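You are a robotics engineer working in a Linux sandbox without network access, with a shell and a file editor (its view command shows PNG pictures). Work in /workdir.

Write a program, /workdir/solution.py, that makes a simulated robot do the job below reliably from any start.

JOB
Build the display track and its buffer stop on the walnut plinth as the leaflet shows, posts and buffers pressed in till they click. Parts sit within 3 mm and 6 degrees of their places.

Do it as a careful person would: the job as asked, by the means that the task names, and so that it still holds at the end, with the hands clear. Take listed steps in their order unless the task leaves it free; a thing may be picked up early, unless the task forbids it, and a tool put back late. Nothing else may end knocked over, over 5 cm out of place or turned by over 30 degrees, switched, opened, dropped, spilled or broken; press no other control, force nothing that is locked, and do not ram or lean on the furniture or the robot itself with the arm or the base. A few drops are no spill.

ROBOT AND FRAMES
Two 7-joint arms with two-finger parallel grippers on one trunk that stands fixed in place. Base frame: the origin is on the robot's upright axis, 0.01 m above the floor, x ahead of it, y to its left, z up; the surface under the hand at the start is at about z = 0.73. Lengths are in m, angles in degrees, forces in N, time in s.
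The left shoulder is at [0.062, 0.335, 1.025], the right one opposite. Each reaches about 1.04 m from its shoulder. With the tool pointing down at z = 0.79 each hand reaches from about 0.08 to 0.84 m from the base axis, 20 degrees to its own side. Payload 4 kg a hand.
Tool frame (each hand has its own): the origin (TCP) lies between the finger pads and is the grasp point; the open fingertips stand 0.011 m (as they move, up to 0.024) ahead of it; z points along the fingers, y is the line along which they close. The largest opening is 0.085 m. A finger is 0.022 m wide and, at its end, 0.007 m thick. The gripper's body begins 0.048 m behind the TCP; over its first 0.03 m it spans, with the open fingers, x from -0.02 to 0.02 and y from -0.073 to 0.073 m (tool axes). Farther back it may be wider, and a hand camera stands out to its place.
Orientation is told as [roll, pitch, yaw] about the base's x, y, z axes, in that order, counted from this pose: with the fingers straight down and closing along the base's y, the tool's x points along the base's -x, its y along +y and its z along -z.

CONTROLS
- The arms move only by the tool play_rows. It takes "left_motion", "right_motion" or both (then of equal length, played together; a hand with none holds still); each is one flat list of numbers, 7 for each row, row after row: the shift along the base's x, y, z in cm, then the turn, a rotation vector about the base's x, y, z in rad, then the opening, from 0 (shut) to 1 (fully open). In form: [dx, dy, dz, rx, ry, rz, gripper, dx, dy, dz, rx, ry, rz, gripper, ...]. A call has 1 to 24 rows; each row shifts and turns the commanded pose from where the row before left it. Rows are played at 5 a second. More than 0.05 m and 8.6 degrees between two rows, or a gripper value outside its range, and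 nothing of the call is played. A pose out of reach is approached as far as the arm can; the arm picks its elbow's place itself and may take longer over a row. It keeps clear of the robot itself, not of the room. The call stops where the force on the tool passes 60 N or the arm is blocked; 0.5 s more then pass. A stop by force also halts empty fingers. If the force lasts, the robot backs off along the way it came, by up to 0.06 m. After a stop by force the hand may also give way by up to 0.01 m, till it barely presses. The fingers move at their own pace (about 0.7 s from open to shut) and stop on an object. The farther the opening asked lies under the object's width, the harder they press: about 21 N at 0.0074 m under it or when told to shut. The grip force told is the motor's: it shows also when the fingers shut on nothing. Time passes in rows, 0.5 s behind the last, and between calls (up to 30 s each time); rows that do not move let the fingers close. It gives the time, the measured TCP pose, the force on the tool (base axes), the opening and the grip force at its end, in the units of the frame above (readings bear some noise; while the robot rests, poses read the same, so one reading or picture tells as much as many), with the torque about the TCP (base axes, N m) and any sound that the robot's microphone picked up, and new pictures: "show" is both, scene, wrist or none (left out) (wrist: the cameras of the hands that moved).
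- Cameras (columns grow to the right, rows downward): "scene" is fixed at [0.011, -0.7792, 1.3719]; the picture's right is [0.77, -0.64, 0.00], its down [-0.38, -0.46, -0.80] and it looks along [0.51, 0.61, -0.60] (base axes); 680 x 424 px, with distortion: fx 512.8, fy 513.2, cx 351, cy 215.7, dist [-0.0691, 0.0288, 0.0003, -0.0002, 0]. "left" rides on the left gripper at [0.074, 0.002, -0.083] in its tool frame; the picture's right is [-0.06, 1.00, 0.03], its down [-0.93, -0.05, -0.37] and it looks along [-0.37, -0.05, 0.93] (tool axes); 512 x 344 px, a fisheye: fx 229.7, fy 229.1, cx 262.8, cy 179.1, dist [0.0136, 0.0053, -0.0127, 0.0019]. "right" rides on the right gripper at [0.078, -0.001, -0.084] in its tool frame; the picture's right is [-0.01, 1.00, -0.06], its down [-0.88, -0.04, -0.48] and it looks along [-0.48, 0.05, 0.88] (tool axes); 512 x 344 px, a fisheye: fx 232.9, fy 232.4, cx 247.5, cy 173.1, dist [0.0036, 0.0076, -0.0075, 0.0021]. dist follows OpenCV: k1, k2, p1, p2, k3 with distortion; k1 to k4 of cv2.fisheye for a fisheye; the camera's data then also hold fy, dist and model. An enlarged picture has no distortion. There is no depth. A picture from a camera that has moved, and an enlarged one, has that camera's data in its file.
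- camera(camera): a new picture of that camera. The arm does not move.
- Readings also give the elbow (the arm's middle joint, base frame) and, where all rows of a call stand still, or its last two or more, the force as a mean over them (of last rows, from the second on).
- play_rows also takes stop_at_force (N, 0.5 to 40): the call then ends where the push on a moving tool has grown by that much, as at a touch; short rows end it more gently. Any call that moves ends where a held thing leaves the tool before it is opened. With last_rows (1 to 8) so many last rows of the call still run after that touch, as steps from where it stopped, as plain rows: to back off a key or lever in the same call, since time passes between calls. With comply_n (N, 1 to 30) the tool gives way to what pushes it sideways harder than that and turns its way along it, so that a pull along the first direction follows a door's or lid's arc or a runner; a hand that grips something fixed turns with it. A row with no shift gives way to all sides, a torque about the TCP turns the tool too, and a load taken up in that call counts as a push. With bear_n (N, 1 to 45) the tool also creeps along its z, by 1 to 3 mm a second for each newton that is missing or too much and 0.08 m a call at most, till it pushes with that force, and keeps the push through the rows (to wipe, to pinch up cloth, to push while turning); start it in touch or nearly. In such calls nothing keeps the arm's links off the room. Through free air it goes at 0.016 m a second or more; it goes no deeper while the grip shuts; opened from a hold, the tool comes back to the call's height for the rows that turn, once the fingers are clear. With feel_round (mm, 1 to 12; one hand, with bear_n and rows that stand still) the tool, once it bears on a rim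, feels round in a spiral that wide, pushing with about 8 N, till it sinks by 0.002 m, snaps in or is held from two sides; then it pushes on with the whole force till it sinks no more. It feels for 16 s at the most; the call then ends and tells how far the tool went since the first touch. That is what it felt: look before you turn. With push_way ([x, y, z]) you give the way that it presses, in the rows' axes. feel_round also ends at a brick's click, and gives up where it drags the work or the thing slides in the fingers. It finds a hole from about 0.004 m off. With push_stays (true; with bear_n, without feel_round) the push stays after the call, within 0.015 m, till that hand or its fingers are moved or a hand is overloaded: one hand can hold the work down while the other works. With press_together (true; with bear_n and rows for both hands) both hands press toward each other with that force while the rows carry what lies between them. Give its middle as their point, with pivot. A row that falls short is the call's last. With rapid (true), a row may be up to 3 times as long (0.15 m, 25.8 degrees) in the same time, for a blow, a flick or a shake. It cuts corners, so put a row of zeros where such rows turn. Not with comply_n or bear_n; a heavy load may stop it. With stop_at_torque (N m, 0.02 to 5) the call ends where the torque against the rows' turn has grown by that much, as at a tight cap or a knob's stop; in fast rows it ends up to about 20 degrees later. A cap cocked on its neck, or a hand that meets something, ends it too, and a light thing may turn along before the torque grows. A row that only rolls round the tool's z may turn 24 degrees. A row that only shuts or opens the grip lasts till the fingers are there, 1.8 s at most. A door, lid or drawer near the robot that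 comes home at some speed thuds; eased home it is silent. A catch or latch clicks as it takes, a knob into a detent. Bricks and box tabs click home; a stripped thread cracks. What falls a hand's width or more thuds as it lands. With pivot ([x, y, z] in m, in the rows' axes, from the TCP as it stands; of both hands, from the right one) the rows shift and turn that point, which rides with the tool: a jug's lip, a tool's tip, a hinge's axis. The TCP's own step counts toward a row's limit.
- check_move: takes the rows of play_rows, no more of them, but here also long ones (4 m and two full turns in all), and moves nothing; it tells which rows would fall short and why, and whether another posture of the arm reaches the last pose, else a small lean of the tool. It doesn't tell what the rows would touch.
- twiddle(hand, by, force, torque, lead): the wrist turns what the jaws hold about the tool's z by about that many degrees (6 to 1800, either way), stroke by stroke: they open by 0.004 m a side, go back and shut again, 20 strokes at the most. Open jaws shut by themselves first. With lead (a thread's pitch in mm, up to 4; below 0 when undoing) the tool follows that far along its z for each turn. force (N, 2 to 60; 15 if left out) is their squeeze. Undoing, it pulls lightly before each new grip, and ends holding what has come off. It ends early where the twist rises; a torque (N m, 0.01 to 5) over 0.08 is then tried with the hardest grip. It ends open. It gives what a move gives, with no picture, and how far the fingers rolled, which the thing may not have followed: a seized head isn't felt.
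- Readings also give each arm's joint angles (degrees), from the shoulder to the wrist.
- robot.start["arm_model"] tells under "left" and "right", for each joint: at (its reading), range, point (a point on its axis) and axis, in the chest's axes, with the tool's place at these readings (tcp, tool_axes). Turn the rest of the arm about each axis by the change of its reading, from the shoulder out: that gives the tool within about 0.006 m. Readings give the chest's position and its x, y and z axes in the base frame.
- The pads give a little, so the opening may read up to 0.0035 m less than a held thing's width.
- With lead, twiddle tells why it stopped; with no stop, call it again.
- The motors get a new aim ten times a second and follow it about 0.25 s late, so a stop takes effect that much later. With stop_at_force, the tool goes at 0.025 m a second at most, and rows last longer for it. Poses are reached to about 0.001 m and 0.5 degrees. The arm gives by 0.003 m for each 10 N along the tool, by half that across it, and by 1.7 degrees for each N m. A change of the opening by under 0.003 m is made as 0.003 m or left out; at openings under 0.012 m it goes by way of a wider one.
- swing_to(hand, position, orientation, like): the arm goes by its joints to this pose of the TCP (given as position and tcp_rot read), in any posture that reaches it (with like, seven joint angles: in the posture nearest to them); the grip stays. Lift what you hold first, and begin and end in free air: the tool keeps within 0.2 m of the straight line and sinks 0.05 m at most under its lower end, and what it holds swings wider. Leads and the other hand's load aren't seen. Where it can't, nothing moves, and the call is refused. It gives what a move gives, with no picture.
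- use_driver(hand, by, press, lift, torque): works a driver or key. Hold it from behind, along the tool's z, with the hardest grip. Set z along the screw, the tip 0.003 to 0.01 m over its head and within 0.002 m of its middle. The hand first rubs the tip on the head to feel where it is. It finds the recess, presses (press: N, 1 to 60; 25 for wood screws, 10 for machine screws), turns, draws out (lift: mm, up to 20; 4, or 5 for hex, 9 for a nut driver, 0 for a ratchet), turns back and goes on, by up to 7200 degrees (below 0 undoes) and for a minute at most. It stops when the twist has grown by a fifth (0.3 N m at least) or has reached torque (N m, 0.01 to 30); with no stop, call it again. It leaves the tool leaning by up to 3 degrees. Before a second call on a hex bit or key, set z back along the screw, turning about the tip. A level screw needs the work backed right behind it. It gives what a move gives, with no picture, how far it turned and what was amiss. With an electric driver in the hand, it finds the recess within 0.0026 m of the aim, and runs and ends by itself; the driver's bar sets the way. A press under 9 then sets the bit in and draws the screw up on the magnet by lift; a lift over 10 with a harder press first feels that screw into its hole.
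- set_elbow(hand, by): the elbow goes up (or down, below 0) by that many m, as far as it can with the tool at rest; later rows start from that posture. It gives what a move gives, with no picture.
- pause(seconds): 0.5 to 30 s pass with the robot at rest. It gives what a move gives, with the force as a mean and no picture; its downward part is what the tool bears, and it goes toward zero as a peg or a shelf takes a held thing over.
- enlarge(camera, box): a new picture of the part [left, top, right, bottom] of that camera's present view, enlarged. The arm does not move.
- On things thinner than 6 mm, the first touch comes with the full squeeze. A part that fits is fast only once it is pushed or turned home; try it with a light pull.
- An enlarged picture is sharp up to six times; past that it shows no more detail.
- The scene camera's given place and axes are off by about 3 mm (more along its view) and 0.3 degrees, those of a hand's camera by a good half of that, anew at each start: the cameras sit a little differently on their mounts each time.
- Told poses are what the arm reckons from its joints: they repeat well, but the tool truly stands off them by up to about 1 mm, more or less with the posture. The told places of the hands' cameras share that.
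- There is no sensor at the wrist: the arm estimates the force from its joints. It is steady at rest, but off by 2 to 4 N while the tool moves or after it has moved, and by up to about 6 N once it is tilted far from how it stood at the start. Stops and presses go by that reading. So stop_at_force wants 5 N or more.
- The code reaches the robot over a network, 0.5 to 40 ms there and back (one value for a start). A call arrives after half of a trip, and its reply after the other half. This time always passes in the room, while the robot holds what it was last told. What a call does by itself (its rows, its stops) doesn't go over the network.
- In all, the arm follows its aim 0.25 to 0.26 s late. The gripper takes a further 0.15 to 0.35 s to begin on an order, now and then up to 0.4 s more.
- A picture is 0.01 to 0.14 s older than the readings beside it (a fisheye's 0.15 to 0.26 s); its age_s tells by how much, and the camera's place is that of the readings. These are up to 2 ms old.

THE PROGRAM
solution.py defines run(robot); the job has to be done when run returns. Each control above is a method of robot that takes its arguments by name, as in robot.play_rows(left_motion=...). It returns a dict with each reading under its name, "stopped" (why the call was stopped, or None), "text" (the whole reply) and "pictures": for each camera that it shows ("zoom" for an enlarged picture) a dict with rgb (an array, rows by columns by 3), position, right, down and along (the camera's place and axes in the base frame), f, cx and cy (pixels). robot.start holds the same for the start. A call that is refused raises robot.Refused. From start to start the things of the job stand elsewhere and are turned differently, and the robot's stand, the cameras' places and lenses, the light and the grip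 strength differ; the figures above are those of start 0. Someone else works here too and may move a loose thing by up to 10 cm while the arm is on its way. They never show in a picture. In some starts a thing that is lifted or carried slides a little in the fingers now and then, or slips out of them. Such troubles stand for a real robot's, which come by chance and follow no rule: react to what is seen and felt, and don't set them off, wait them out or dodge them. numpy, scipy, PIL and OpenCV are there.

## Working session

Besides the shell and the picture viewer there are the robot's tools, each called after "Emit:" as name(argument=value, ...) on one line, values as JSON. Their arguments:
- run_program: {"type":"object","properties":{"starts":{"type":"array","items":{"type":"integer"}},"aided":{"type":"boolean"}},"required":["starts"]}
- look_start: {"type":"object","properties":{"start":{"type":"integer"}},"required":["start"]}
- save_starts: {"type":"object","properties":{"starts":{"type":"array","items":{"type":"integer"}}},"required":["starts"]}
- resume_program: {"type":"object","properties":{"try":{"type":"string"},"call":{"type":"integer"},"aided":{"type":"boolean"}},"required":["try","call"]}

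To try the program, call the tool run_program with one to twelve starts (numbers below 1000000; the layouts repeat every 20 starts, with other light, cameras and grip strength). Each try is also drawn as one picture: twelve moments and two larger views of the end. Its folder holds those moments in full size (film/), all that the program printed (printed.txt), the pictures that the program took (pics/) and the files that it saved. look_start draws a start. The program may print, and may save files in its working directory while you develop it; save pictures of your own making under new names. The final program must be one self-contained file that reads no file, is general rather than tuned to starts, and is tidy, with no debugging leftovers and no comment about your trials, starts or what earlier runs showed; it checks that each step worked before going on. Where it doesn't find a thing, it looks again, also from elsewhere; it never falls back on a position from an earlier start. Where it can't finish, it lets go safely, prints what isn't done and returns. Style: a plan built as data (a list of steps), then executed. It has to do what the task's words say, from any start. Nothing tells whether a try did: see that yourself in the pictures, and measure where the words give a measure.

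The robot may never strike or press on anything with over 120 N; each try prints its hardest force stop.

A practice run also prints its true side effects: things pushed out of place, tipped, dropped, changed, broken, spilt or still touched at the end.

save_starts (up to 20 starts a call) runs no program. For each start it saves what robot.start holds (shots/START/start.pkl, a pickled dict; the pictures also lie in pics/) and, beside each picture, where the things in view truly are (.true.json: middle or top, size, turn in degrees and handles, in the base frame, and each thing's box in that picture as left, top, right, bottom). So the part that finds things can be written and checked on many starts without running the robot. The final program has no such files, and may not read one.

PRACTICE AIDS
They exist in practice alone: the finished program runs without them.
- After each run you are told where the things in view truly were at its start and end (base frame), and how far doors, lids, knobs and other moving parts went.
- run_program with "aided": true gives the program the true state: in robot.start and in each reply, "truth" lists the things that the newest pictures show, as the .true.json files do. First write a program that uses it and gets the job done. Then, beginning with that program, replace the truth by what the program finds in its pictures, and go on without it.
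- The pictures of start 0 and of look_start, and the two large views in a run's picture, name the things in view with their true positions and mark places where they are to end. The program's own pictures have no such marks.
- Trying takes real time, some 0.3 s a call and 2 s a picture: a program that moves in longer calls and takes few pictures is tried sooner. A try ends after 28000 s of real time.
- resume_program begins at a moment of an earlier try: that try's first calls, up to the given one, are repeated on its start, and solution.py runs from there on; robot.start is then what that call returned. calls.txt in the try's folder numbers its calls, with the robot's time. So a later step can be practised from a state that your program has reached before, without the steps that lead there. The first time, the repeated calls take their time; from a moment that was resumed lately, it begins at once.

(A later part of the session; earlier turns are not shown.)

```bash
cd /workdir && cat src/40_bench.py src/50_planner.py src/60_search.py
```

```text
# --------------------------------------------------------------------------
# The bench: what is known to stand where
# --------------------------------------------------------------------------

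SLAB = Shape().block((0, 2000), (-1500, 1500), (-1000, 0))


class Bench:
    """The plinth with what is built on it, the loose parts, and everything that must be left alone."""

    def __init__(self, plinth, scale):
        self.plinth, self.scale = plinth, scale
        self.height = plinth.place[2] - 20 * MM * scale
        self.upright = plinth.pose[:3, 2]
        self.shapes = {name: kind.shape(scale) for name, kind in KINDS.items()}
        self.table = None
        self.fixtures = {}
        self.loose = []
        self.built = {}

    def sized(self, drawn):
        return frame(drawn[:3, 3] * self.scale * MM, drawn[:3, :3])

    def add(self, thing):
        """Notes a thing, unless something else is known to be in its place."""
        core = apply(thing.pose, thing.shape.core())
        if np.mean(np.min([other.distance(core) for other in self.things()], axis=0) < 0) > 0.15:
            return
        if KINDS[thing.kind].pinches:
            self.loose.append(thing)
        else:
            self.fixtures[thing.kind] = thing

    def missing(self):
        """How many things of each kind are not accounted for."""
        return Counter([step.kind for step in PLAN] + ["holder", "rest"]) - Counter(t.kind for t in self.things())

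    def slots(self, kind):
        """Things of that kind as they would stand in their stand."""
        stand, poses = SLOTS.get(kind, (None, []))
        return [Thing(kind, self.shapes[kind], self.fixtures[stand].pose @ self.sized(pose))
                for pose in poses if stand in self.fixtures]

    def seat(self, step):
        """Where the step's part belongs, given where the plinth or the part that takes it stands."""
        seat = self.plinth.pose @ self.sized(step.seat)
        if step.into:
            seat = self.part(step.into.name).pose @ inverse(self.seat(step.into)) @ seat
        return seat

    def way(self, step):
        return self.seat(step)[:3, :3] @ step.seat[:3, :3].T @ step.way

    def part(self, name):
        return self.built[name].at(self.plinth.pose @ self.built[name].pose)

    def mount(self, name, part):
        self.built[name] = part.at(inverse(self.plinth.pose) @ part.pose)

    def work(self):
        """The plinth and what is built on it as one thing, standing flat on the table."""
        up = self.plinth.pose[:3, 2]
        pose = turned(self.plinth.pose, np.cross(up, self.upright), angle(up, self.upright))
        pose[2, 3] = self.height + 20 * MM * self.scale
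        return Thing("work", Group([self.plinth.at(frame()), *self.built.values()]), pose)

    def things(self, but=None):
        things = [self.plinth, *map(self.part, self.built), *self.fixtures.values(), *self.loose]
        return [thing for thing in things if thing is not but]

    def room(self, but=None, extra=()):
        """Everything a hand has to keep off, with a wall right behind the table."""
        wall = Thing("wall", SLAB, self.table.pose @ frame((TABLE.corners[:, 0].max() + 20 * MM, 0.5, 1)))
        table = Thing("table", SLAB, frame((0, 0, self.height)))
        return Room([table, wall, *self.things(but), *extra])


class Room:
    """Things to keep clear of."""
    PLENTY = 20 * MM

    def __init__(self, things):
        self.things = things
        self.low = np.array([thing.corners.min(axis=0) for thing in things])
        self.high = np.array([thing.corners.max(axis=0) for thing in things])

    def gap_to(self, points, most=PLENTY, least=0):
        """The points' clearance; it is exact only between least and most."""
        near = np.all((points.min(axis=0) < self.high + most) & (points.max(axis=0) > self.low - most), axis=1)
        for k in np.flatnonzero(near):
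            close = points[points[:, 2] < self.high[k, 2] + most]
            close = close[np.all((close > self.low[k] - most) & (close < self.high[k] + most), axis=1)]
            if len(close):
                most = min(most, self.things[k].distance(close).min())
            if most < least:
                break
        return most

    def gap(self, arm, pose, opening, load=None):
        """The clearance of the arm and its load with the tool at that pose, up to PLENTY."""
        fingers, wrist = arm.body(pose, opening)
        gap = self.gap_to(apply(pose, fingers.shape.skin(4 * MM)))
        if gap > 0:
            gap = min(gap, self.gap_to(apply(pose, wrist.shape.skin(10 * MM)), 24 * MM) - 4 * MM)
        if gap > 0:
            forearm = np.linspace(arm.linkage.wrist(pose), arm.linkage.shoulder, 15)
            gap = min(gap, self.gap_to(forearm, 70 * MM) - 50 * MM)
        if gap > 0 and load:
            gap = self.gap_to(apply(pose @ load.pose, load.shape.skin(4 * MM)), gap)
        return gap


# --------------------------------------------------------------------------
# Planning: routes, grasps and handovers
# --------------------------------------------------------------------------

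STAND_OFF = 45 * MM
PICK_SLACKS, PUT_SLACKS = (14, 9, 5), (7,)
DETOURS = [(0, 0), (0, 40), (50, 40), (0, 90), (90, 90), (170, 90), (60, 180), (200, 200)]


def glide(start, end, long_way=False, stride=15 * MM, twist=6):
    """Poses from start to end; the tool leans the short way and rolls either way."""
    axis, lean = np.cross(start[:3, 2], end[:3, 2]), angle(start[:3, 2], end[:3, 2])
    roll = heading(turned(start, axis, lean)[:3, :3].T @ end[:3, 0])
    roll -= np.copysign(360, roll) * long_way
    shift = end[:3, 3] - start[:3, 3]
    count = int(max(np.linalg.norm(shift) / stride, np.hypot(lean, roll) / twist)) + 1
    return [shifted(turned(start, axis, lean * t) @ turn(Z, roll * t), shift * t)
            for t in np.arange(1, count + 1) / count]


def followable(arm, poses):
    """Whether the arm can pass through the poses without winding its wrist past the end of its range."""
    rolls = arm.joints[6:]
    for pose in poses:
        options = arm.linkage.postures(pose)[:, 6]
        rolls = options[np.any(np.abs(options[:, None] - rolls) < 90, axis=1)]
        if not len(rolls):
            return False
    return True


def routes(arm, room, goal):
    """Free ways to the goal as lists of poses: first those well within the joints' ranges, the direct ones first."""
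    start, opening = arm.aim, arm.width
    margin = min(15 * MM, *(room.gap(arm, pose, opening, arm.load) - 2 * MM for pose in (start, goal)))
    for easy, (back, up), long_way in itertools.product((True, False), DETOURS, (False, True)):
        first, last = (shifted(pose, np.array([-back, 0, up]) * MM) for pose in (start, goal))
        for via, pose in ((first, start), (last, goal)):
            via[0, 3] = max(via[0, 3], min(pose[0, 3], 0.3))
            via[2, 3] = max(pose[2, 3], min(start[2, 3], goal[2, 3]) + up * MM)
        legs = [(start, first, False), (first, last, long_way), (last, goal, False)]
        legs = [leg for leg in legs if leg[2] or not np.allclose(leg[0], leg[1])]
        if (followable(arm, [pose for leg in legs for pose in glide(*leg, 80 * MM, 25)]) == easy
                and all(room.gap(arm, pose, opening, arm.load) > margin for leg in legs for pose in glide(*leg))):
            yield [pose for leg in legs for pose in (leg[0], *glide(*leg, 34 * MM, 7.5))][1:] or [goal]


def backed(pose, distance=STAND_OFF):
    return pose @ frame(-distance * Z)


@dataclass(eq=False)
class Grasp:
    """The tool's pose in a part's frame, the width between the pads, and how awkward a hold it is."""
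    tool: np.ndarray
    width: float
    cost: float


@lru_cache(maxsize=None)
def grasps(kind, scale):
    found = []
    for rank, pinch in enumerate(KINDS[kind].pinches):
        forward = -Z if pinch.axis is not Z else -X
        base = frame(axes=np.column_stack([np.cross(pinch.axis, forward), pinch.axis, forward]))
        for spot, pitch, flip, bite in itertools.product(pinch.spots, range(0, 360, 15), (0, 180), pinch.bites):
            tool = frame(np.array(spot) * scale * MM) @ base @ turn(Y, pitch) @ turn(Z, flip)
            width = pinch.width * scale * MM
            cost = 40 * rank + 0.5 * np.linalg.norm(np.subtract(spot, pinch.spots[0])) + 2.5 * (pinch.bites[0] - bite)
            found.append(Grasp(backed(tool, fingertip(width) - bite * scale * MM), width, cost))
    return found


@dataclass(eq=False)
class Hold:
    """An arm with a grasp on a part, which is taken as spun about its axis, and how far the jaws may open."""
    arm: Arm
    grasp: Grasp
    spin: np.ndarray
    opening: float
    cost: float

    def tool(self, pose):
        return pose @ self.spin @ self.grasp.tool


def strain(arm, poses):
    """How near the arm comes to the ends of its reach and of its wrist's range; infinite beyond them."""
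    postures = [arm.linkage.postures(pose) for pose in poses]
    if not all(map(len, postures)) or np.ptp([joints[0, 6] for joints in postures]) > 90:
        return np.inf
    stretch = max(map(arm.linkage.stretch, poses))
    return (300 * max(0, stretch - 0.95) + 0.3 * max(0, abs(postures[0][0, 6]) - 140)
            + 3 * (len(ELBOWS) - min(map(len, postures))) + 30 * max(0, -arm.side * poses[0][1, 3]))


def holds(arm, room, kind, pose, choice, slacks, most_lean):
    """The ways in which the arm can reach a part at that pose; the best for each grasp of the choice."""
    best = {}
    spins = [turn(Z, spin) for spin in KINDS[kind].spins]
    for grasp, spin in itertools.product(choice, spins):
        tool = pose @ spin @ grasp.tool
        if -tool[2, 2] < np.cos(np.radians(most_lean)) or abs(tool[2, 1]) > most_lean / 150:
            continue
        cost = grasp.cost + 0.4 * angle(tool[:3, 2], -Z) + 20 * abs(tool[2, 1])
        if grasp in best and best[grasp].cost <= cost or arm.linkage.stretch(tool) > 0.99:
            continue
        for slack in slacks:
            opening = grasp.width + slack * MM
            if room.gap(arm, tool, opening) > 1.2 * MM:
                cost += 1.5 * (slacks[0] - slack) + strain(arm, [tool, backed(tool), shifted(tool, STAND_OFF * Z)])
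                clear = min(room.gap(arm, backed(tool, d), opening) - d / 15 for d in (15 * MM, STAND_OFF)) > 0
                if clear and cost < (best[grasp].cost if grasp in best else np.inf):
                    best[grasp] = Hold(arm, grasp, spin, opening, cost)
                break
    return best


def plan_poke(arms, room, point):
    """An arm and a tool pose that set the shut fingertips on a point from above."""
    options = []
    for arm, yaw, lean in itertools.product(arms, range(0, 360, 30), (0, -15, 15, -30, 30)):
        tip = np.array([11 * MM * np.sign(lean), 0, fingertip(0)])
        tool = frame(point) @ turn(Z, yaw) @ turn(Y, -lean) @ FINGERS_DOWN @ frame(-tip)
        if room.gap(arm, shifted(tool, 5 * MM * Z), 0) > 3 * MM:
            options.append((abs(lean) + strain(arm, [tool, backed(tool)]) + 0.02 * apart(arm.pose, tool)[1]
                            + 20 * apart(arm.pose, tool)[0], arm, tool))
    return cheapest(options, "no hand can reach there")


def plan_vantage(arms, room, target, offset):
    """An arm and a tool pose from which its camera sees the target, from about that offset."""
    options = []
    for arm, pull, yaw in itertools.product(arms, (0, 0.06, 0.12, 0.2), range(0, 360, 30)):
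        eye = target + offset + pull * unit((np.array([0.35, 0.3 * arm.side, 0]) - target - offset) * (1, 1, 0))
        tool = turn(Z, yaw) @ FINGERS_DOWN
        sight = tool[:3, :3] @ (Z - 0.15 * X)
        tool = turned(tool, np.cross(sight, target - eye), angle(sight, target - eye))
        tool = shifted(tool, eye - apply(tool, arm.camera[:3, 3]))
        cost = 300 * pull + strain(arm, [tool]) + 0.05 * apart(arm.pose, tool)[1] + 20 * apart(arm.pose, tool)[0]
        if cost < min([np.inf] + [option[0] for option in options]) and room.gap(arm, tool, FULL_OPENING) > 15 * MM:
            options.append((cost, arm, tool))
    return cheapest(options, "no hand can look there")


def within_reach(arm, room, wish, target):
    """A free pose that the arm reaches, from which the target looks much as from the wished one."""
    across = np.cross(Z, arm.linkage.shoulder - target)
    poses = [(lean + 0.4 * abs(roll), turned(wish @ turn(Z, roll), across, lean, target))
             for lean, roll in itertools.product(range(0, 50, 8), (0, -20, 20))]
    return cheapest([(cost + strain(arm, [pose]), pose) for cost, pose in poses
                     if room.gap(arm, pose, FULL_OPENING) > 18 * MM], "the hand cannot get there")[0]


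def cheapest(options, complaint):
    cost, *choice = min(options, key=lambda option: option[0], default=[np.inf])
    if cost == np.inf:
        raise Setback(complaint)
    return choice


def meeting(room, giver, taker, place):
    """A pose near that place for a part that passes from one hold to the other, or None."""
    first, second = giver.grasp.tool[:3, 2], taker.grasp.tool[:3, 2]
    if not 55 < angle(first, second) < 130 or apart(giver.grasp.tool, taker.grasp.tool)[0] < 40 * MM:
        return None
    giving = Room(giver.arm.body(giver.grasp.tool, giver.grasp.width + 12 * MM))
    for back in (0, 20 * MM, STAND_OFF):
        for piece in taker.arm.body(backed(taker.grasp.tool, back), taker.grasp.width + 16 * MM):
            if giving.gap_to(apply(piece.pose, piece.shape.skin(10 * MM))) < 10 * MM:
                return None
    left, up = unit(second - first) * giver.arm.side, -unit(first + second)
    level = frame(axes=np.array([np.cross(left, up), left, up]))
    options = []
    for yaw, pitch in itertools.product((0, -20, 20, -40, 40), (0, -25, 25)):
        pose = frame(place) @ turn(Z, yaw) @ turn(Y, pitch) @ level
        tools = [(hold.arm, pose @ hold.grasp.tool) for hold in (giver, taker)]
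        cost = 0.2 * (abs(yaw) + abs(pitch)) + sum(strain(arm, [tool, backed(tool)]) for arm, tool in tools)
        if cost < np.inf and all(room.gap(arm, tool, 40 * MM) > 15 * MM for arm, tool in tools):
            options.append((cost, pose))
    return min(options, key=lambda option: option[0])[1] if options else None


@dataclass
class Transfer:
    """How a part gets to its seat: picked with one hold, put with one, and handed over if they differ."""
    part: Thing
    pick: Hold
    put: Hold
    meeting: np.ndarray = None

    @property
    def cost(self):
        return self.pick.cost + self.put.cost


def plan_transfer(bench, arms, parts, seat, most_lean=47):
    """The easiest way to bring one of the parts to the seat, or None."""
    kind, room = parts[0].kind, bench.room(but=parts[0] if len(parts) == 1 else None)
    every = grasps(kind, bench.scale)
    puts = {arm: holds(arm, room, kind, seat, every, PUT_SLACKS, most_lean) for arm in arms}

    def picks(arm, choice):
        return [(part, pick) for part in parts for pick in
                holds(arm, bench.room(but=part), kind, part.pose, choice, PICK_SLACKS, most_lean).values()]

    direct = [Transfer(part, pick, puts[arm][pick.grasp]) for arm in arms for part, pick in picks(arm, puts[arm])]
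    if direct:
        return min(direct, key=lambda transfer: transfer.cost)
    passed = [Transfer(part, pick, put) for giver, taker in itertools.permutations(arms)
              for part, pick in picks(giver, every) for put in puts[taker].values()]
    place = np.array([min(0.45, bench.plinth.place[0] - 0.06), 0, bench.height + 0.14])
    for transfer in sorted(passed, key=lambda transfer: transfer.cost)[:2000]:
        transfer.meeting = meeting(room, transfer.pick, transfer.put, place)
        if transfer.meeting is not None:
            return transfer
    return None


# --------------------------------------------------------------------------
# Searching: where in a picture a kind of thing may lie
# --------------------------------------------------------------------------

def resting(shape, up):
    """The pose of a shape that lies at the origin with that side up."""
    pose = turn(np.cross(up, Z) if up[2] > -1 else X, angle(up, Z))
    corners = apply(pose, shape.corners)
    low, high = corners.min(axis=0), corners.max(axis=0)
    return shifted(pose, -np.r_[(low + high)[:2] / 2, low[2]])


def stencil(shape, pose):
    """For a resting shape: points inside it, points round it, and its edges as seen from above."""
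    above = apply(inverse(pose), 0.3 * Z)
    rim, tangents = shape.edges(above)
    tangents = tangents @ pose[:3, :3].T
    keep = thinned(np.flatnonzero(~shape.hides(rim, above, -0.05 * MM) & (np.abs(tangents[:, 2]) < 0.5)), 70)
    x, y, top = apply(pose, shape.corners).max(axis=0)
    sides = [(a, b) for a in (-1, 1) for b in (-0.8, -0.3, 0, 0.3, 0.8)]
    moat = [((x + 7 * MM) * a, (y + 7 * MM) * b, z) for a, b in sides + [side[::-1] for side in sides] for z in (0, top)]
    return apply(pose, shape.core()), np.array(moat), apply(pose, rim[keep]), tangents[keep]


class Chart:
    """A view laid flat on the table: the colour and the edge in each of its cells."""
    CELL, SIZE = 2 * MM, 600

    def __init__(self, view, table, known=()):
        self.eye, self.height = view.eye, table.place[2]
        self.likelihood = lru_cache(maxsize=None)(self._likelihood)
        steps = (np.arange(self.SIZE) - self.SIZE / 2) * self.CELL
        self.grid = np.dstack([*np.meshgrid(self.eye[0] + steps, self.eye[1] + steps),
                               np.full((self.SIZE, self.SIZE), self.height)])
        screens = view.riders + [thing for thing in known if thing.kind not in TINTS]
        self.open = view.frames(self.grid) & ~self.covered_by(screens)
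        self.outside = table.distance(self.grid - 40 * MM * Z)
        shades = np.log(view.sample(self.grid) + 8)
        bare = self.open & (self.outside < -20 * MM) & ~self.covered_by(known)
        shades -= commonest(shades[bare if bare.sum() > 500 else self.open])
        self.tints = np.dstack([shades.mean(axis=2), -np.diff(shades, axis=2)])
        slope = cv2.Scharr(shades, -1, 1, 0) / 32 + 1j * cv2.Scharr(shades, -1, 0, 1) / 32
        edges = (slope ** 2).sum(axis=2) * self.open
        edges /= np.abs(edges) + 0.07 ** 2
        self.edges = cv2.GaussianBlur(edges.real, (0, 0), 1) + 1j * cv2.GaussianBlur(edges.imag, (0, 0), 1)

    def zoom(self, heights):
        """Cells to a metre, for things that far above the table."""
        drop = self.eye[2] - self.height
        return (drop / self.CELL / np.maximum(drop - heights, 5 * MM)).astype(np.float32)

    def read(self, layer, spots, offsets):
        """The layer's values where these offsets from each spot on the table are seen."""
        spots, offsets = (spots - self.eye).astype(np.float32), offsets.astype(np.float32)
        column, row = (np.clip((spots[:, k, None] + offsets[:, k]) * self.zoom(offsets[:, 2]) + (self.SIZE + 1) / 2,
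                               0, self.SIZE - 1).astype(np.int32) for k in (0, 1))
        return layer.take(row * self.SIZE + column)

    def covered_by(self, things):
        mask = np.zeros((self.SIZE, self.SIZE), np.uint8)
        for corners in (apply(thing.pose, piece) for thing in things for piece in thing.shape.pieces):
            cells = (corners - self.eye)[:, :2] * self.zoom(corners[:, 2:] - self.height) + (self.SIZE + 1) / 2
            cv2.fillConvexPoly(mask, cv2.convexHull(cells.astype(np.int32)), 1)
        return cv2.dilate(mask, None) > 0

    def _likelihood(self, kind):
        mean, scatter = np.float32(TINTS[kind])
        return np.exp(-0.5 * (((self.tints - mean) / scatter) ** 2).sum(axis=2)) / np.prod(scatter)

    def chance(self, kind, known):
        """How surely each cell's colour is that of a thing of that kind, other than the known ones."""
        total = 0.5 + self.likelihood(kind) + self.likelihood("table") + self.likelihood("trim") * (self.outside > -14 * MM)
        for other in TINTS.keys() & {thing.kind for thing in known}:
            total += 3 * self.likelihood(other) * self.covered_by([thing for thing in known if thing.kind == other])
        return np.pad((self.open * self.likelihood(kind) / total)[1:-1, 1:-1], 1)

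    def candidates(self, kind, shape, count, known=(), reach=0.3):
        """The likeliest things of that kind lying flat on the table, each with its merit."""
        chance, found = self.chance(kind, known), []
        places = self.grid[::2, ::2][self.outside[::2, ::2] < 15 * MM]
        places = places[np.linalg.norm((places - self.eye)[:, :2], axis=1) < reach]
        for up in KINDS[kind].ups[:3 if KINDS[kind].turns is ANY else 2 + (kind == "beam")]:
            pose = resting(shape, up)
            core, moat, rim, tangents = stencil(shape, pose)
            breadth = max(3, int(0.7 * np.ptp(core[:, :2], axis=0).min() / self.CELL))
            promise = self.read(cv2.dilate(cv2.blur(chance, (breadth, breadth)), None), places, core.mean(axis=0)[None])
            spots = thinned(places[promise[:, 0] > 0.3], 6000 // (1 + breadth // 20))
            pace = min(30, np.degrees(6 * MM / np.linalg.norm(rim[:, :2], axis=1).max()))
            for yaw in np.arange(0, 180 if KINDS[kind].spins is HALF else 360, pace):
                spin = turn(Z, yaw)
                merits = self.read(chance, spots, apply(spin, core)).mean(axis=1)
                best = np.argsort(-merits)[:1000]
                across = -(apply(spin, tangents) @ (1, -1j, 0)) ** 2
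                edge = (self.read(self.edges, spots[best], apply(spin, rim)) @ across).real / len(rim)
                spill = self.read(chance, spots[best], apply(spin, moat))
                merits = (merits[best] * (1 - np.minimum(spill[:, ::2], spill[:, 1::2]).mean(axis=1)) ** 2) * edge
                found += [(merits[k], spots[best[k]], spin @ pose) for k in np.argsort(-merits)[:60]]
        found.sort(key=lambda entry: -entry[0])
        chosen = []
        while found and len(chosen) < count:
            merit, spot, pose = found[0]
            thing = Thing(kind, shape, shifted(pose, spot))
            chosen.append((thing, merit))
            gaps = thing.distance(np.array([entry[1] for entry in found]) + thing.middle - spot)
            found = [entry for entry, gap in zip(found, gaps) if gap > 9 * MM]
        return chosen

    def trim(self, inward):
        """The places where wood gives way to the table's colour in that direction, with their weights."""
        trim, table = self.likelihood("trim"), self.likelihood("table")
        trim, table = (self.open * likelihood / (trim + table + 1) for likelihood in (trim, table))
        step = np.rint(2 * inward[1::-1]).astype(int)
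        weights = np.roll(trim, step, (0, 1)) * np.roll(table, -step, (0, 1))
        return self.grid[weights > 0.2], weights[weights > 0.2]


def commonest(colours):
    """The colour round which most of the colours cluster."""
    colours = thinned(colours, 600)
    tints = np.column_stack([colours.mean(axis=1), np.diff(colours, axis=1)]) / TINTS["table"][1]
    near = np.linalg.norm(tints[:, None] - tints, axis=2) < 1.5
    return np.median(colours[near[near.sum(axis=1).argmax()]], axis=0)


def facing(plinth):
    """A frame at the plinth whose x points across it, away from the robot."""
    return frame(plinth.place) @ turn(Z, heading(plinth.pose[:3, 0]) % 180 - 90)


def find_table(charts, plinth):
    """The table, placed by the wooden trim along its front and along its right end."""
    ahead = facing(plinth)
    ahead[2, 3] = charts[0].height
    trims = [[np.concatenate(column) for column in zip(*(chart.trim(ahead[:3, k]) for chart in charts))] for k in (0, 1)]
    options = []
    for yaw in np.arange(-14, 14, 0.25):
        pose, corner, total = ahead @ turn(Z, yaw), np.zeros(3), 0
        for k, (places, weights) in enumerate(trims):
            offsets = np.arange(80 * (k + 1), 700) * MM
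            votes = np.histogram((pose[:3, 3] - places) @ pose[:3, k], offsets, weights=weights)[0]
            votes = np.convolve(votes, np.hanning(14), "same")
            corner[k], total = -offsets[votes.argmax()] - 8 * MM, total + votes.max()
        options.append((Thing("table", TABLE, pose @ frame(corner)), total))
    return best_fit(options)[0]


def find_plinth(views, rough_table):
    """The plinth and the kit's scale, from views of both hands."""
    def sized(plinth, scale, eye):
        """The plinth at another scale, but looking the same from the eye."""
        farther = scale * MM / plinth.shape.size - 1
        return Thing("plinth", plinth_shape(scale), shifted(plinth.pose, (plinth.place - eye) * farther))

    options = []
    for view in views:
        chart = Chart(view, rough_table)
        guesses = [found for scale in np.arange(0.9, 1.17, 0.025)
                   for found in chart.candidates("plinth", plinth_shape(scale), 1, reach=0.6)]
        seen, _ = best_fit(fit(guess.at(turned(guess.pose, Z, spin)), [view], spread(6, np.array([0.3, 0.3, 1.5])))
                           for guess, _ in best_few(guesses) for spin in HALF)
        if seen:
            options += [fit(sized(seen, scale, view.eye), views, spread(2.5, 0.4)) for scale in np.arange(0.9, 1.11, 0.01)]
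    plinth, score = best_fit(options)
    note("plinth", score)
    if score < 0.48:
        raise Setback("the plinth was not found")
    return plinth, plinth.shape.size / MM


def find_leaflet(views, table, known):
    """The leaflet, which stands along the back of the table, behind the first of the known things."""
    def fitted(scale, pose, doubt):
        return fit(Thing("leaflet", leaflet_shape(scale), pose), views, doubt * (1, 1, 0.1, 0.1, 0.1, 1), known)

    foot = TABLE.corners[:, 0].max() - leaflet_shape(1).corners[:, 0].max()
    middle = apply(inverse(table.pose), known[0].place)[1]
    leaflet, _ = best_fit(fitted(scale, table.pose @ frame((foot, middle + aside * MM, 0)), sliding(14, 1))
                          for scale, aside in itertools.product((0.96, 1, 1.04), range(-90, 91, 30)))
    leaflet, score = best_fit(fitted(scale, leaflet.pose, sliding(6, 0.5)) for scale in np.arange(0.92, 1.09, 0.01))
    if score < 0.3:
        raise Setback("the leaflet was not found")
    note("leaflet", score, leaflet.shape.size, ps(inverse(table.pose) @ leaflet.pose))
    return leaflet


def draped(thing, eye, room):
    """The thing slid along the line of sight and tilted until it lies as low as the things under it allow."""
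    ray, middle = (eye - thing.middle) / (eye - thing.middle)[2], thing.middle
    skin = apply(thing.pose, thing.shape.skin(4 * MM))
    lengthwise = np.linalg.svd((skin - middle) * (1, 1, 0), full_matrices=False)[2][0]
    tilts = [(pitch, roll) for pitch in (0, -4, 4, -9, 9, -16, 16, -25, 25) for roll in (0, -20, 20)]
    options = [(lift + 0.15 * (abs(pitch) + abs(roll)), lift, pitch, roll)
               for lift in range(-12, 90, 2) for pitch, roll in tilts]
    for _, lift, pitch, roll in sorted(options):
        tilt = turned(turned(frame(), lengthwise, roll, middle), np.cross(Z, lengthwise), pitch, middle)
        move = shifted(tilt, lift * MM * ray)
        if room.gap_to(apply(move, skin), 0, -2 * MM) >= -2 * MM:
            return thing.at(shifted(move, MM * ray) @ thing.pose)
    return thing


def identify(guess, views, bench, heaped):
    """The guess in whichever of its look-alike poses fits the views best, and its score.

    If heaped, it may lie on top of other things.
    """
    kind, known, eye = KINDS[guess.kind], bench.things(), views[0].eye
    ray = (eye - guess.middle) / (eye - guess.middle)[2]
    nearest = max(kind.ups, key=lambda up: guess.pose[2, :3] @ up)
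    ahead = turn(Z, heading((guess.pose @ inverse(resting(guess.shape, nearest)))[:3, 0]))
    options = [fit(guess, views, kind.doubt(3, 7), known, ahead[:3, :3])] if views[1:] else []
    for up in kind.ups:
        for spin in NONE if kind.round and abs(up[2]) == 1 else kind.turns:
            flat = guess.at(frame(bench.height * Z) @ ahead @ turn(Z, spin) @ resting(guess.shape, up))
            flat.pose = shifted(flat.pose, guess.middle - flat.middle + (flat.middle - guess.middle)[2] * ray)
            sunk = -Room(known).gap_to(apply(flat.pose, flat.shape.skin(4 * MM)), 0, -7 * MM)
            if sunk < 7 * MM:
                options.append(fit(flat, views, kind.doubt(0.7, 1), known, ahead[:3, :3]))
            if sunk > 2 * MM and heaped:
                options.append(fit(draped(flat, eye, bench.room()), views, kind.doubt(3, 7), known, ahead[:3, :3]))
    return best_fit(fit(thing, views, kind.doubt(1 + heaped, 2 + 3 * heaped) * 0.7, known, ahead[:3, :3])
                    for thing, _ in best_few(options))
```

```bash
cd /workdir && cat src/65_scout.py src/70_builder.py dev/trace.py dev/e5.py dev/dbg.py
```

```text
# --------------------------------------------------------------------------
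# Moving about and finding things
# --------------------------------------------------------------------------

ROUGH_TABLE = Thing("table", Shape().block((300, 760), (-400, 400), (-200, 0)), frame((0, 0, 0.735)))
OVERVIEWS = [(0.38, 0.22, 15), (0.42, 0.16, 25), (0.34, 0.3, 5)]
CALIBRATION_POSES = [(0, 0.09, 0.08, 0, -20, 20), (-0.02, 0.07, 0.09, -25, 0, 100),
                     (-0.02, 0.09, 0.09, 15, 0, 100), (-0.04, 0.07, 0.11, 0, -10, 170)]
SEARCH_SPOTS = [(0.12, 0), (0.14, -0.31), (0.36, -0.31), (0.14, 0.33), (0.36, 0.33), (0.28, 0), (0.25, 0.55)]
POOR_FIT, GOOD_FIT, SURE_FIT = 0.33, 0.45, 0.54
SIGHT_LINES = np.array([(0.03, 0, 0.33), (-0.1, 0.1, 0.27), (-0.1, -0.1, 0.27), (0.1, 0.05, 0.25), (-0.16, 0, 0.22)])


class Scout:
    """Moves both arms through free air, and keeps the bench up to date with what their cameras find."""

    def __init__(self, robot):
        self.arms = [Arm(robot, hand) for hand in HANDS]
        self.bench = None

    def other(self, arm):
        return self.arms[arm is self.arms[0]]

    def follow_route(self, arm, goal):
        other = self.other(arm)
        room = self.bench.room(extra=other.body(other.pose, other.width) + other.carried(other.pose))
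        arm.aim = shifted(arm.aim, arm.pose[:3, 3] - arm.aim[:3, 3])
        poses = next(filter(arm.can_follow, itertools.islice(routes(arm, room, goal), 12)), None)
        return poses is not None and arm.move(*poses) and np.all(np.less(apart(arm.pose, goal), (5 * MM, 2.5)))

    def travel(self, arm, goal):
        """Brings the tool to the goal; where no route does, the arm takes a new posture high up first."""
        if self.follow_route(arm, goal):
            return
        high = (0.38, 0.3 * arm.side, self.bench.height + 0.3)
        for axes in (arm.aim[:3, :3], FINGERS_DOWN[:3, :3], (turn(Z, 120 * arm.side) @ FINGERS_DOWN)[:3, :3]):
            if self.follow_route(arm, frame(high, axes)):
                fresh = frame(high) @ turn(Z, 150 * arm.side) @ FINGERS_DOWN
                if arm.swing(fresh) and self.follow_route(arm, goal):
                    return
                break
        raise Setback(f"the {arm.hand} hand has no free way")

    def park(self, arm):
        goal = frame((0.32, 0.5 * arm.side, self.bench.height + 0.24)) @ turn(Z, 90 * arm.side) @ FINGERS_DOWN
        if apart(arm.pose, goal)[0] > 20 * MM:
            self.travel(arm, goal)

    def go_look(self, target, offset):
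        arm, tool = plan_vantage(self.arms, self.bench.room(), target, offset)
        self.park(self.other(arm))
        self.travel(arm, tool)
        arm.set_jaws(FULL_OPENING)
        return arm

    def lay_out(self, plinth, scale, views):
        bench = Bench(plinth, scale)
        rough = ROUGH_TABLE.at(frame(bench.height * Z))
        bench.table = find_table([Chart(view, rough, [plinth]) for view in views], plinth)
        bench.fixtures["leaflet"] = find_leaflet(views, bench.table, [plinth])
        self.bench = bench

    def get_bearings(self, x, y, lean):
        """Finds the plinth, the table and the leaflet, and sets both cameras true on the plinth."""
        for arm in self.arms:
            arm.swing(frame((x, y * arm.side, 1.06)) @ turn(Y, -lean) @ FINGERS_DOWN)
        views, close_ups = [arm.look() for arm in self.arms], []
        self.lay_out(*find_plinth(views, ROUGH_TABLE), views)
        centre = facing(self.bench.plinth)
        for arm in self.arms:
            self.park(self.other(arm))
            half = apply(centre, np.array([(x, y * arm.side, 0) for x in (-0.08, 0.08) for y in (-0.05, 0.18)]))
            for x, y, z, roll, pitch, yaw in CALIBRATION_POSES:
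                wish = (centre @ frame((x, y * arm.side, z)) @ turn(X, roll * arm.side) @ turn(Y, pitch)
                        @ turn(Z, yaw * arm.side) @ FINGERS_DOWN)
                with suppress(Setback):
                    self.travel(arm, within_reach(arm, self.bench.room(), wish, half.mean(axis=0)))
                    close_ups.append(arm.look(half))
        self.lay_out(*calibrate(self.bench.plinth, self.bench.scale, close_ups), views)
        return views

    def scan(self, target, offset, thorough):
        """Looks at a place and notes the missing things that are there.

        A thorough scan also tries things lying on top of others, and takes a second look at doubtful ones.
        """
        bench = self.bench
        arm = self.go_look(target, offset)
        view = arm.look()
        chart, doubtful = Chart(view, bench.table, bench.things()), []
        for kind in KINDS:
            for guess, slotted in self.guesses(kind, chart):
                if bench.missing()[kind] and self.in_sight(guess, view):
                    close_up = arm.look(around(guess.corners, 15 * MM))
                    thing, score = (fit(guess, [close_up], sliding(3, 1), bench.things()) if slotted
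                                    else identify(guess, [close_up], bench, thorough))
                    judge(self, guess, slotted, view, close_up, thing, score)
                    if score > SURE_FIT and (slotted or thing.corners[:, 2].min() < bench.height + 2 * MM):
                        bench.add(thing)
                    elif score > POOR_FIT and thorough:
                        doubtful.append((thing, score, close_up))
        for guess, _, close_up in best_few(doubtful):
            if bench.missing()[guess.kind]:
                self.confirm(guess, close_up)
        return view

    def guesses(self, kind, chart):
        """Where missing things of a kind may be: in their stand, or where the chart suggests."""
        bench = self.bench
        yield from ((slot, True) for slot in bench.slots(kind))
        if bench.missing()[kind]:
            found = chart.candidates(kind, bench.shapes[kind], bench.missing()[kind] + 2, bench.things())
            yield from ((guess, False) for guess, merit in found if merit > 0.08)

    def in_sight(self, guess, view):
        alike = [thing for thing in self.bench.things() if thing.kind in (guess.kind, "leaflet")]
        return (view.frames(guess.corners).all() and angle(view.eye - guess.middle, Z) < 50
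                and view.shows(apply(guess.pose, guess.shape.core()), alike).mean() > 0.6)

    def confirm(self, guess, first):
        """Takes a second look at a doubtful thing from another side, and notes it if it is there."""
        lines = SIGHT_LINES[1:] @ self.bench.table.pose[:3, :3].T
        line = min(lines, key=lambda line: abs(angle(line, first.eye - guess.middle) - 35))
        arm = self.go_look(guess.middle, 0.85 * line)
        views = [first, arm.look(around(guess.corners, 15 * MM))]
        thing, score = identify(guess, views, self.bench, True)
        judge(self, guess, 2, first, views[1], thing, score)
        if score > GOOD_FIT:
            self.bench.add(thing)

    def search(self, done, hint=None, lines=SIGHT_LINES, thorough=True):
        """Looks near the hint first and then all over the work place, from several sides, until done."""
        table = self.bench.table.pose
        middle = apply(inverse(table), self.bench.plinth.place)[1]
        spots = [apply(table, np.array([x, middle + y, 0])) for x, y in SEARCH_SPOTS]
        looks = [(spot, line) for line in lines for spot in spots]
        if hint is not None:
            looks[:0] = [(hint, line) for line in lines[:3]]
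        views = []
        for target, line in looks:
            if done():
                break
            with suppress(Setback):
                views.append(self.scan(target, table[:3, :3] @ line, thorough))
        return views

    def survey(self):
        for overview in OVERVIEWS:
            with suppress(Setback):
                views = self.get_bearings(*overview)
                views += self.search(lambda: not self.bench.missing(), lines=SIGHT_LINES[:2], thorough=False)
                self.bench.fixtures["leaflet"] = find_leaflet(views, self.bench.table, [self.bench.plinth])
                return
        raise Setback("the plinth was not found")


# --------------------------------------------------------------------------
# Building
# --------------------------------------------------------------------------

def refit(thing, views, doubts, others=(), axes=np.eye(3)):
    """The thing fitted with ever wider doubts until it sits well on its edges, or None."""
    best, score = None, GOOD_FIT
    for doubt in doubts:
        seen, merit = fit(thing, views, doubt, others, axes)
        if merit > score:
            best, score = seen, merit
        if score > GOOD_FIT + 0.15:
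            break
    return best


class Builder(Scout):
    """Does the steps with both arms."""

    @property
    def clicks(self):
        return sum(arm.clicks for arm in self.arms)

    def close_on(self, arm, tool, width):
        """Reaches to the pose from its stand-off and shuts the jaws on something of that width."""
        opening = arm.jaws
        arm.move(backed(tool, 30 * MM), rest=1)
        arm.nudge(tool, stop_at_force=8, rest=0)
        if apart(arm.pose, tool)[0] < 3 * MM:
            arm.set_jaws(0)
            if abs(arm.width - width) < 3.5 * MM:
                return
        self.let_go(arm, opening)
        raise Setback("the fingers did not get hold of the part")

    def let_go(self, arm, opening):
        arm.load = None
        arm.set_jaws(opening)
        arm.move(backed(arm.aim), stride=12 * MM)

    def pick(self, part, hold):
        arm = hold.arm
        self.park(self.other(arm))
        arm.set_jaws(hold.opening)
        self.travel(arm, backed(hold.tool(part.pose)))
        view = arm.look(around(part.corners, 8 * MM))
        seen = refit(part, [view], [spread(np.array([2, 2, 1]), 1.5), spread(5, 6)], self.bench.things(but=part))
        if seen is None:
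            self.bench.loose.remove(part)
            raise Setback(f"the {part.kind} is no longer where it was")
        shift, degrees = apart(part.pose, seen.pose)
        part.pose = seen.pose
        if shift > 4 * MM or degrees > 6:
            raise Setback(f"the {part.kind} has moved")
        self.close_on(arm, hold.tool(part.pose), hold.grasp.width)
        self.bench.loose.remove(part)
        arm.load = part.at(inverse(arm.pose) @ part.pose @ hold.spin)
        arm.move(shifted(arm.aim, 12 * MM * Z), shifted(arm.aim, STAND_OFF * Z), stride=10 * MM, rest=0)

    def hand_over(self, transfer):
        giver, taker, grasp = transfer.pick.arm, transfer.put.arm, transfer.put.grasp
        taker.set_jaws(grasp.width + 16 * MM)
        self.travel(giver, transfer.meeting @ inverse(giver.load.pose))
        self.travel(taker, backed(transfer.meeting @ grasp.tool))
        self.see_load(giver, giver.look(around(giver.carried(giver.pose)[0].corners, 8 * MM)))
        part = giver.carried(giver.pose)[0]
        part = refit(part, [taker.look(part.corners)], [spread(1.5, 1.5)], giver.body(giver.pose, giver.width)) or part
        self.close_on(taker, part.pose @ grasp.tool, grasp.width)
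        taker.load = part.at(inverse(taker.pose) @ part.pose)
        self.let_go(giver, giver.width + 12 * MM)
        self.park(giver)

    def see_load(self, arm, view):
        """Measures how the load sits between the pads."""
        pose, doubt = arm.pose, spread if KINDS[arm.load.kind].round else sliding
        part = refit(arm.carried(pose)[0], [view], [doubt(1, 2), doubt(4, 5), doubt(6, 15)], axes=pose[:3, [2, 0, 1]])
        if part is None:
            arm.play([np.zeros(6)])
            raise Setback(f"the {arm.load.kind} sits askew in the fingers")
        arm.load = part.at(inverse(pose) @ part.pose)

    def watch(self, arm, step):
        """Measures the load, if any, and the work round the step's seat in one picture."""
        bench = self.bench
        seated = Thing(step.kind, bench.shapes[step.kind], bench.seat(step))
        corners = np.vstack([thing.corners for thing in (seated, *arm.carried(arm.pose))])
        view = arm.look(np.vstack([around(corners, 12 * MM), around(seated.place, (30 if step.into else 65) * MM)]))
        if arm.load:
            self.see_load(arm, view)
        screens = bench.loose + (arm.carried(arm.pose) or [seated])
        work = refit(bench.work(), [view], [sliding(2, 0.7), sliding(6, 2)], screens)
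        if work is None:
            raise Setback("the plinth is no longer where it was")
        bench.plinth.pose = work.pose
        if step.into:
            name = step.into.name
            screens += [bench.part(other) for other in bench.built if other != name]
            bench.mount(name, refit(bench.part(name), [view], [spread(0.7, 0.7)], screens) or bench.part(name))
        return view

    def wiggle(self, arm, way, radius):
        """Bears lightly along the way and circles across it, so that the load finds its seat."""
        across = unit(np.cross(way, self.bench.plinth.pose[:3, 1]))
        base, centre = shifted(arm.aim, 2 * MM * way), arm.carried(arm.pose)[0].place
        poses = []
        for phase in np.linspace(0, 1, 21):
            offset = turn(way, 990 * phase)[:3, :3] @ across * radius * np.sqrt(phase)
            poses.append(shifted(turned(base, way, 0.4 * radius / MM * np.sin(10 * phase), centre), offset))
        arm.move(*poses, base, rest=0)

    def insert(self, step, hold):
        """Brings the load into its seat; a part that clicks goes in far enough to stay there by itself."""
        arm, bench = hold.arm, self.bench
        depth, enough = step.depth * MM * bench.scale, (4.5 if step.clicks else 1.3) * MM

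        def goal(short):
            return shifted(bench.seat(step) @ hold.spin @ inverse(arm.load.pose), -short * bench.way(step))

        def advance(short, **options):
            arm.nudge(goal(short), bench.seat(step)[:3, 3] - short * bench.way(step), **options)
            note("lined", short * 1000, step_between(goal(0) @ arm.load.pose, arm.pose @ arm.load.pose) * 1000)

        def missing():
            return step_between(arm.pose, goal(0))[:3] @ bench.way(step)

        self.travel(arm, shifted(goal(depth + 8 * MM), 25 * MM * Z))
        self.watch(arm, step)
        for attempt in range(4):
            arm.move(goal(depth + 7 * MM), stride=10 * MM)
            self.watch(arm, step)
            for gap in (4, 2):
                advance(depth + gap * MM, rest=1)
            if step.way is X:
                if attempt:
                    advance(depth - 1 * MM, rest=0)
                    self.wiggle(arm, bench.way(step), 1.2 * MM)
                advance(2 * MM, stride=2 * MM, stop_at_force=7)
                self.watch(arm, step)
            else:
                for radius in (0, 1.3 * MM, 2.2 * MM):
                    if radius:
                        self.wiggle(arm, bench.way(step), radius)
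                    advance(-3 * MM, stride=2 * MM, stop_at_force=7, rest=0)
                    if missing() < enough:
                        break
            note("missing", missing() * 1000)
            if missing() < enough:
                return
            arm.move(shifted(arm.aim, (missing() - depth - 3 * MM) * bench.way(step)), stride=5 * MM, rest=0)
        raise Setback(f"the {step.kind} does not go into its seat")

    def press(self, step):
        """Presses a post home with the shut fingertips."""
        post, clicks = self.bench.part(step.name), self.clicks
        arm, tool = plan_poke(self.arms, self.bench.room(), apply(post.pose, POST_TOP * self.bench.scale))
        self.park(self.other(arm))
        arm.set_jaws(0)
        self.travel(arm, shifted(tool, 25 * MM * Z))
        arm.nudge(shifted(tool, 4 * MM * Z), rest=1)
        for force in (20, 40):
            if self.clicks == clicks:
                arm.move(shifted(arm.aim, -28 * MM * Z), stride=2 * MM, stop_at_force=force, rest=0)
        arm.move(shifted(arm.aim, 30 * MM * Z))
        return arm

    def squeeze(self, step):
        """Presses a buffer home by shutting the jaws on its head and the back of the beam."""
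        bench = self.bench
        endwise = [grasp for grasp in grasps(step.kind, bench.scale) if abs(grasp.tool[2, 1]) > 0.9]
        hold, = cheapest([(hold.cost + 20 * apart(arm.pose, bench.seat(step))[0], hold) for arm in self.arms for hold in
                          holds(arm, bench.room(), step.kind, bench.seat(step), endwise, (24,), 47).values()],
                         "no hand can reach the buffer")
        arm = hold.arm
        self.park(self.other(arm))
        arm.set_jaws(hold.opening)
        self.travel(arm, backed(hold.tool(bench.seat(step))))
        self.watch(arm, step)
        tool = shifted(hold.tool(bench.seat(step)), 2 * MM * bench.way(step))
        arm.move(backed(tool, 25 * MM), rest=1)
        if arm.nudge(tool, stop_at_force=8, rest=0):
            arm.set_jaws(0)
        self.let_go(arm, hold.opening)
        return arm

    def check(self, arm, step):
        """Looks at the step's part in its seat; gives how far its farthest corner is off."""
        bench = self.bench
        bench.built.pop(step.name, None)
        view = self.watch(arm, step)
        seated = Thing(step.kind, bench.shapes[step.kind], bench.seat(step))
        part = refit(seated, [view], [spread(1.5, 1.5), spread(4, 5)], bench.things())
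        if part is None:
            raise Setback(f"the {step.kind} is not in its seat")
        bench.mount(step.name, part)
        note("seen", ps(inverse(bench.seat(step)) @ part.pose), np.linalg.norm(part.corners - seated.corners, axis=1).max() * 1000)

    def attempt(self, step):
        parts = [part for part in self.bench.loose if part.kind == step.kind]
        transfer = parts and plan_transfer(self.bench, self.arms, parts, self.bench.seat(step))
        if not transfer:
            raise Setback("no grasp")
        self.pick(transfer.part, transfer.pick)
        if transfer.meeting is not None:
            self.hand_over(transfer)
        arm, clicks = transfer.put.arm, self.clicks
        self.insert(step, transfer.put)
        if step.kind == "post" and self.clicks == clicks:
            arm.move(shifted(arm.aim, -20 * MM * Z), stride=2 * MM, stop_at_force=min(30, 0.5 * arm.grip), rest=0)
        self.let_go(arm, transfer.put.opening)
        self.check(arm, step)
        for _ in range(2):
            if step.clicks and self.clicks == clicks:
                self.check(self.squeeze(step) if step.way is X else self.press(step), step)
        note("CLICKS", self.clicks - clicks)



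import pickle,time,traceback,os
np.set_printoptions(precision=2,suppress=True,linewidth=200)
_L=open('trace.txt','w'); _N=[0,0]
def note(*a): print(*a,file=_L,flush=True)
def ps(T): return f"{T[:3,3]*1000} {Rotation.from_matrix(T[:3,:3]).as_euler('xyz',degrees=True)}"
class Spy:
    def __init__(s,r): s._r=r; s.start=r.start; s.Refused=r.Refused; s.truth=r.start.get('truth')
    def __getattr__(s,n):
        def f(**k):
            r=getattr(s._r,n)(**k); _N[0]+=1
            if r.get('truth'): s.truth=r['truth']
            if n in('play_rows','swing_to','pause'):
                for h in HANDS:
                    if h+'_motion' in k or k.get('hand')==h:
                        m=np.array(k.get(h+'_motion',[0]*7)).reshape(-1,7); o={a:b for a,b in k.items() if 'motion' not in a and n=='play_rows'}
                        extra=[l for l in r['text'].split('\n') if l.strip() and not l.startswith(('left_','right_','chest','time_s')) and 'joints allow' not in l]
                        note(f"  #{_N[0]} t{r['time_s']:.0f} {h[0]} n{len(m)} d{m[:,:3].sum(0)*10} {o or ''} -> {np.array(r[h+'_position'])*1000} F{np.array(r[h+'_contact_force'])} w{r[h+'_gripper_width']*1000:.1f} g{r[h+'_grip_force']} J7 {r[h+'_joint angles'][6]} | {' '.join(extra).replace('the force on the tool changed by as much as was asked; the commanded pose now lies on the row','FORCE')[:330]}")
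            elif n=='check_move' and 'fall short' in r['text']: note('  check:',r['text'][:300])
            return r
        return f
def draw(things,v,others=(),label=''):
    im=v.picture['rgb'][:,:,::-1].copy()
    for t in things:
        p=probe(t,v,1.2*MM,[o for o in others if o is not t])
        if not len(p.points): continue
        w=p.match(np.zeros(len(p.points)),.3*MM)[1]
        for u,a in zip(v.project(p.points),w):
            cv2.circle(im,tuple(int(c*16) for c in u),12,(0,int(255*min(1,2*a)),int(255*min(1,2-2*a))) if a>.25 else (255,0,255),-1,cv2.LINE_AA,4)
    cv2.putText(im,label,(3,14),0,.5,(0,0,0),3); cv2.putText(im,label,(3,14),0,.5,(0,255,255),1)
    return im
_fit=fit
def fit(thing,views,doubt,others=(),axes=np.eye(3)):
    t,sc=_fit(thing,views,doubt,others,axes)
    if not QUIET[0]:
        _N[1]+=1; d=step_between(thing.pose,t.pose)
        note(f"  fit{_N[1]} {thing.kind} {sc:.2f} moved {d[:3]*1000} {np.degrees(d[3:])}")
        cv2.imwrite(f'f{_N[1]:03d}.jpg',draw([t],views[-1],others,f'{_N[1]} {thing.kind} {sc:.2f}'),[1,92])
    return t,sc
QUIET=[False]
NAMES={'sleeper':'oak sleeper','rail':'black rail','post':'buffer stop post','beam':'red stop beam','lantern':'brass stop lantern','buffer':'black buffer','holder':'buffer parts holder','rest':'grooved rail holder'}
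LOG=[]; ALL={}
def pack(v): return (v.picture,v.mount.offset,v.riders[0].pose)
def judge(B,guess,slotted,view,close,thing,score):
    merit=0; thing=thing or guess
    for t in B.arms[0].robot.truth: ALL[(t['name'],tuple(t['centre']))]=t
    tr=[t for t in ALL.values() if t['name']==NAMES[guess.kind]]
    t=min(tr,key=lambda t:np.linalg.norm(t['centre']-guess.middle),default=None)
    d0,d=(np.linalg.norm(t['centre']-x.middle)*1000 if t else 999 for x in(guess,thing))
    note(f'J {guess.kind} slot{int(slotted)} merit {merit:.2f} score {score:.2f} d0 {d0:.0f} d {d:.1f} up {thing.pose[2,:3]}')
    LOG.append(dict(kind=guess.kind,pose=guess.pose,slotted=slotted,merit=merit,view=pack(view),close=pack(close),known=[(x.kind,x.pose,x.shape.size*1000) for x in B.bench.things()],table=B.bench.table.pose,truth=t))
    return score>.58 and d<4
class suppress:
    def __init__(s,*a): pass
    def __enter__(s): pass
    def __exit__(s,t,e,tb):
        if t is Setback: note('suppressed',e); return True
def run(robot):
    robot=Spy(robot); QUIET[0]=True; B=Builder(robot); t0=time.time()
    for t in robot.truth: ALL[(t['name'],tuple(t['centre']))]=t
    try: B.survey(); b=B.bench; note('DONE',dict(b.missing()),b.scale,ps(b.plinth.pose),ps(inverse(b.table.pose)@b.plinth.pose),[(t['centre'],t['size'][0]/.34,t['yaw']) for t in ALL.values() if 'plinth' in t['name']],time.time()-t0,time.process_time())
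    except Exception: note(traceback.format_exc())
    pickle.dump(LOG,open('seen.pkl','wb'))
import glob,pickle,sys,time
exec(''.join(open(f).read() for f in sorted(glob.glob('/workdir/src/*.py'))))
np.set_printoptions(precision=2,suppress=True,linewidth=170)
def rpose(l,h): return frame(l[h+'_position'],Rotation.from_euler('xyz',l[h+'_tcp_rot'],degrees=True).as_matrix()@FINGERS_DOWN[:3,:3])
def load(paths,mounts):
    V={}
    for p in paths:
        for t,pic,l,tr in pickle.load(open(p,'rb')):
            h=min((h for h in HANDS if h+'_position' in l),key=lambda h:np.linalg.norm(np.array(l[h+'_position'])-pic['position']))
            v=View(pic,mounts[h],[Thing('fingers',finger_shape(round(l[h+'_gripper_width']*1000)),rpose(l,h))]); v.hand=h; v.tool=rpose(l,h); v.truth=tr
            V[t]=v
    return V
def draw(things,v,others=(),k=1,crop=False,label=''):
    im=cv2.resize(v.picture['rgb'][:,:,::-1].copy(),None,fx=k,fy=k,interpolation=cv2.INTER_CUBIC); al=[]
    for t in things:
        p=probe(t,v,1.2*MM,[o for o in others if o is not t])
        if not len(p.points): continue
        w=p.match(np.zeros(len(p.points)),.3*MM)[1]
        for u,a in zip((v.project(p.points)+.5)*k-.5,w):
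            cv2.circle(im,tuple(int(c*16) for c in u),14,(0,int(255*min(1,2*a)),int(255*min(1,2-2*a))) if a>.25 else (255,0,255),-1,cv2.LINE_AA,4); al.append(u)
    if crop and al:
        al=np.array(al); c=(al.min(0)+al.max(0))/2; r=(al.max(0)-al.min(0)).max()/2*1.25
        im=cv2.warpAffine(im,np.array([[256/r,0,256-256/r*c[0]],[0,256/r,256-256/r*c[1]]]),(512,512),flags=cv2.INTER_CUBIC)
    cv2.putText(im,label,(3,14),0,.5,(0,0,0),3); cv2.putText(im,label,(3,14),0,.5,(0,255,255),1)
    return im
def sheet(ims,n=4,out='/tmp/m.png',k=1):
    H=max(i.shape[0] for i in ims);W=max(i.shape[1] for i in ims)
    ims=[np.pad(i,((0,H-i.shape[0]),(0,W-i.shape[1]),(0,0))) for i in ims]
    n=min(n,len(ims))
    while len(ims)%n: ims.append(ims[0]*0)
    im=np.vstack([np.hstack(ims[r:r+n]) for r in range(0,len(ims),n)])
    cv2.imwrite(out,cv2.resize(im,None,fx=k,fy=k,interpolation=cv2.INTER_AREA))
def ps(T): return f"{T[:3,3]*1000} {Rotation.from_matrix(T[:3,:3]).as_euler('xyz',degrees=True)}"
def dataset(ids=None):
    exec(open('dev/aid.py').read(),globals())
    for i,(p,P,s,off,T) in sorted(pickle.load(open('dev/data.pkl','rb')).items()):
        if ids and i not in ids: continue
        V=load([p],{h:Mount(off[h],.7*MM) for h in HANDS})
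        yield i,V,truth_bench(T,Bench(Thing('plinth',plinth_shape(s),P),s))
note=lambda *a:None
def unpack(p): return View(p[0],Mount(p[1],.7*MM),[Thing('fingers',finger_shape(85),p[2])])
_SH=lru_cache(None)(lambda k,s:(leaflet_shape if k=='leaflet' else KINDS[k].shape)(s))
_B={}
def seen(paths):
    for p in paths:
        for n,e in enumerate(pickle.load(open(p,'rb'))):
            k=[Thing(a,_SH(a,s),P) for a,P,s in e['known']]
            if p not in _B: _B[p]=Bench(k[0],e['known'][0][2])
            import copy; b=copy.copy(_B[p]); b.plinth=k[0]; b.table=Thing('table',TABLE,e['table']); b.loose=k[1:]
            e.update(b=b,guess=Thing(e['kind'],b.shapes[e['kind']],e['pose']),view=unpack(e['view']),close=unpack(e['close']),tag=p.split('start')[1].split('/')[0]+f'.{n}')
            yield e
def pics(d,pat):
    import json
    for f in sorted(glob.glob(f'{d}/pics/{pat}.json')):
        if '.true' in f or '/000_' in f: continue
        p=json.load(open(f)); p['rgb']=cv2.imread(f[:-4]+'png')[:,:,::-1].copy(); yield p
def firsts(d):
    return [View(next(pics(d,'*_'+h)),Mount(),[Thing('fingers',finger_shape(85),frame((.38,.22*s,1.06))@turn(Y,-15)@FINGERS_DOWN)]) for h,s in(('left',1),('right',-1))]
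```

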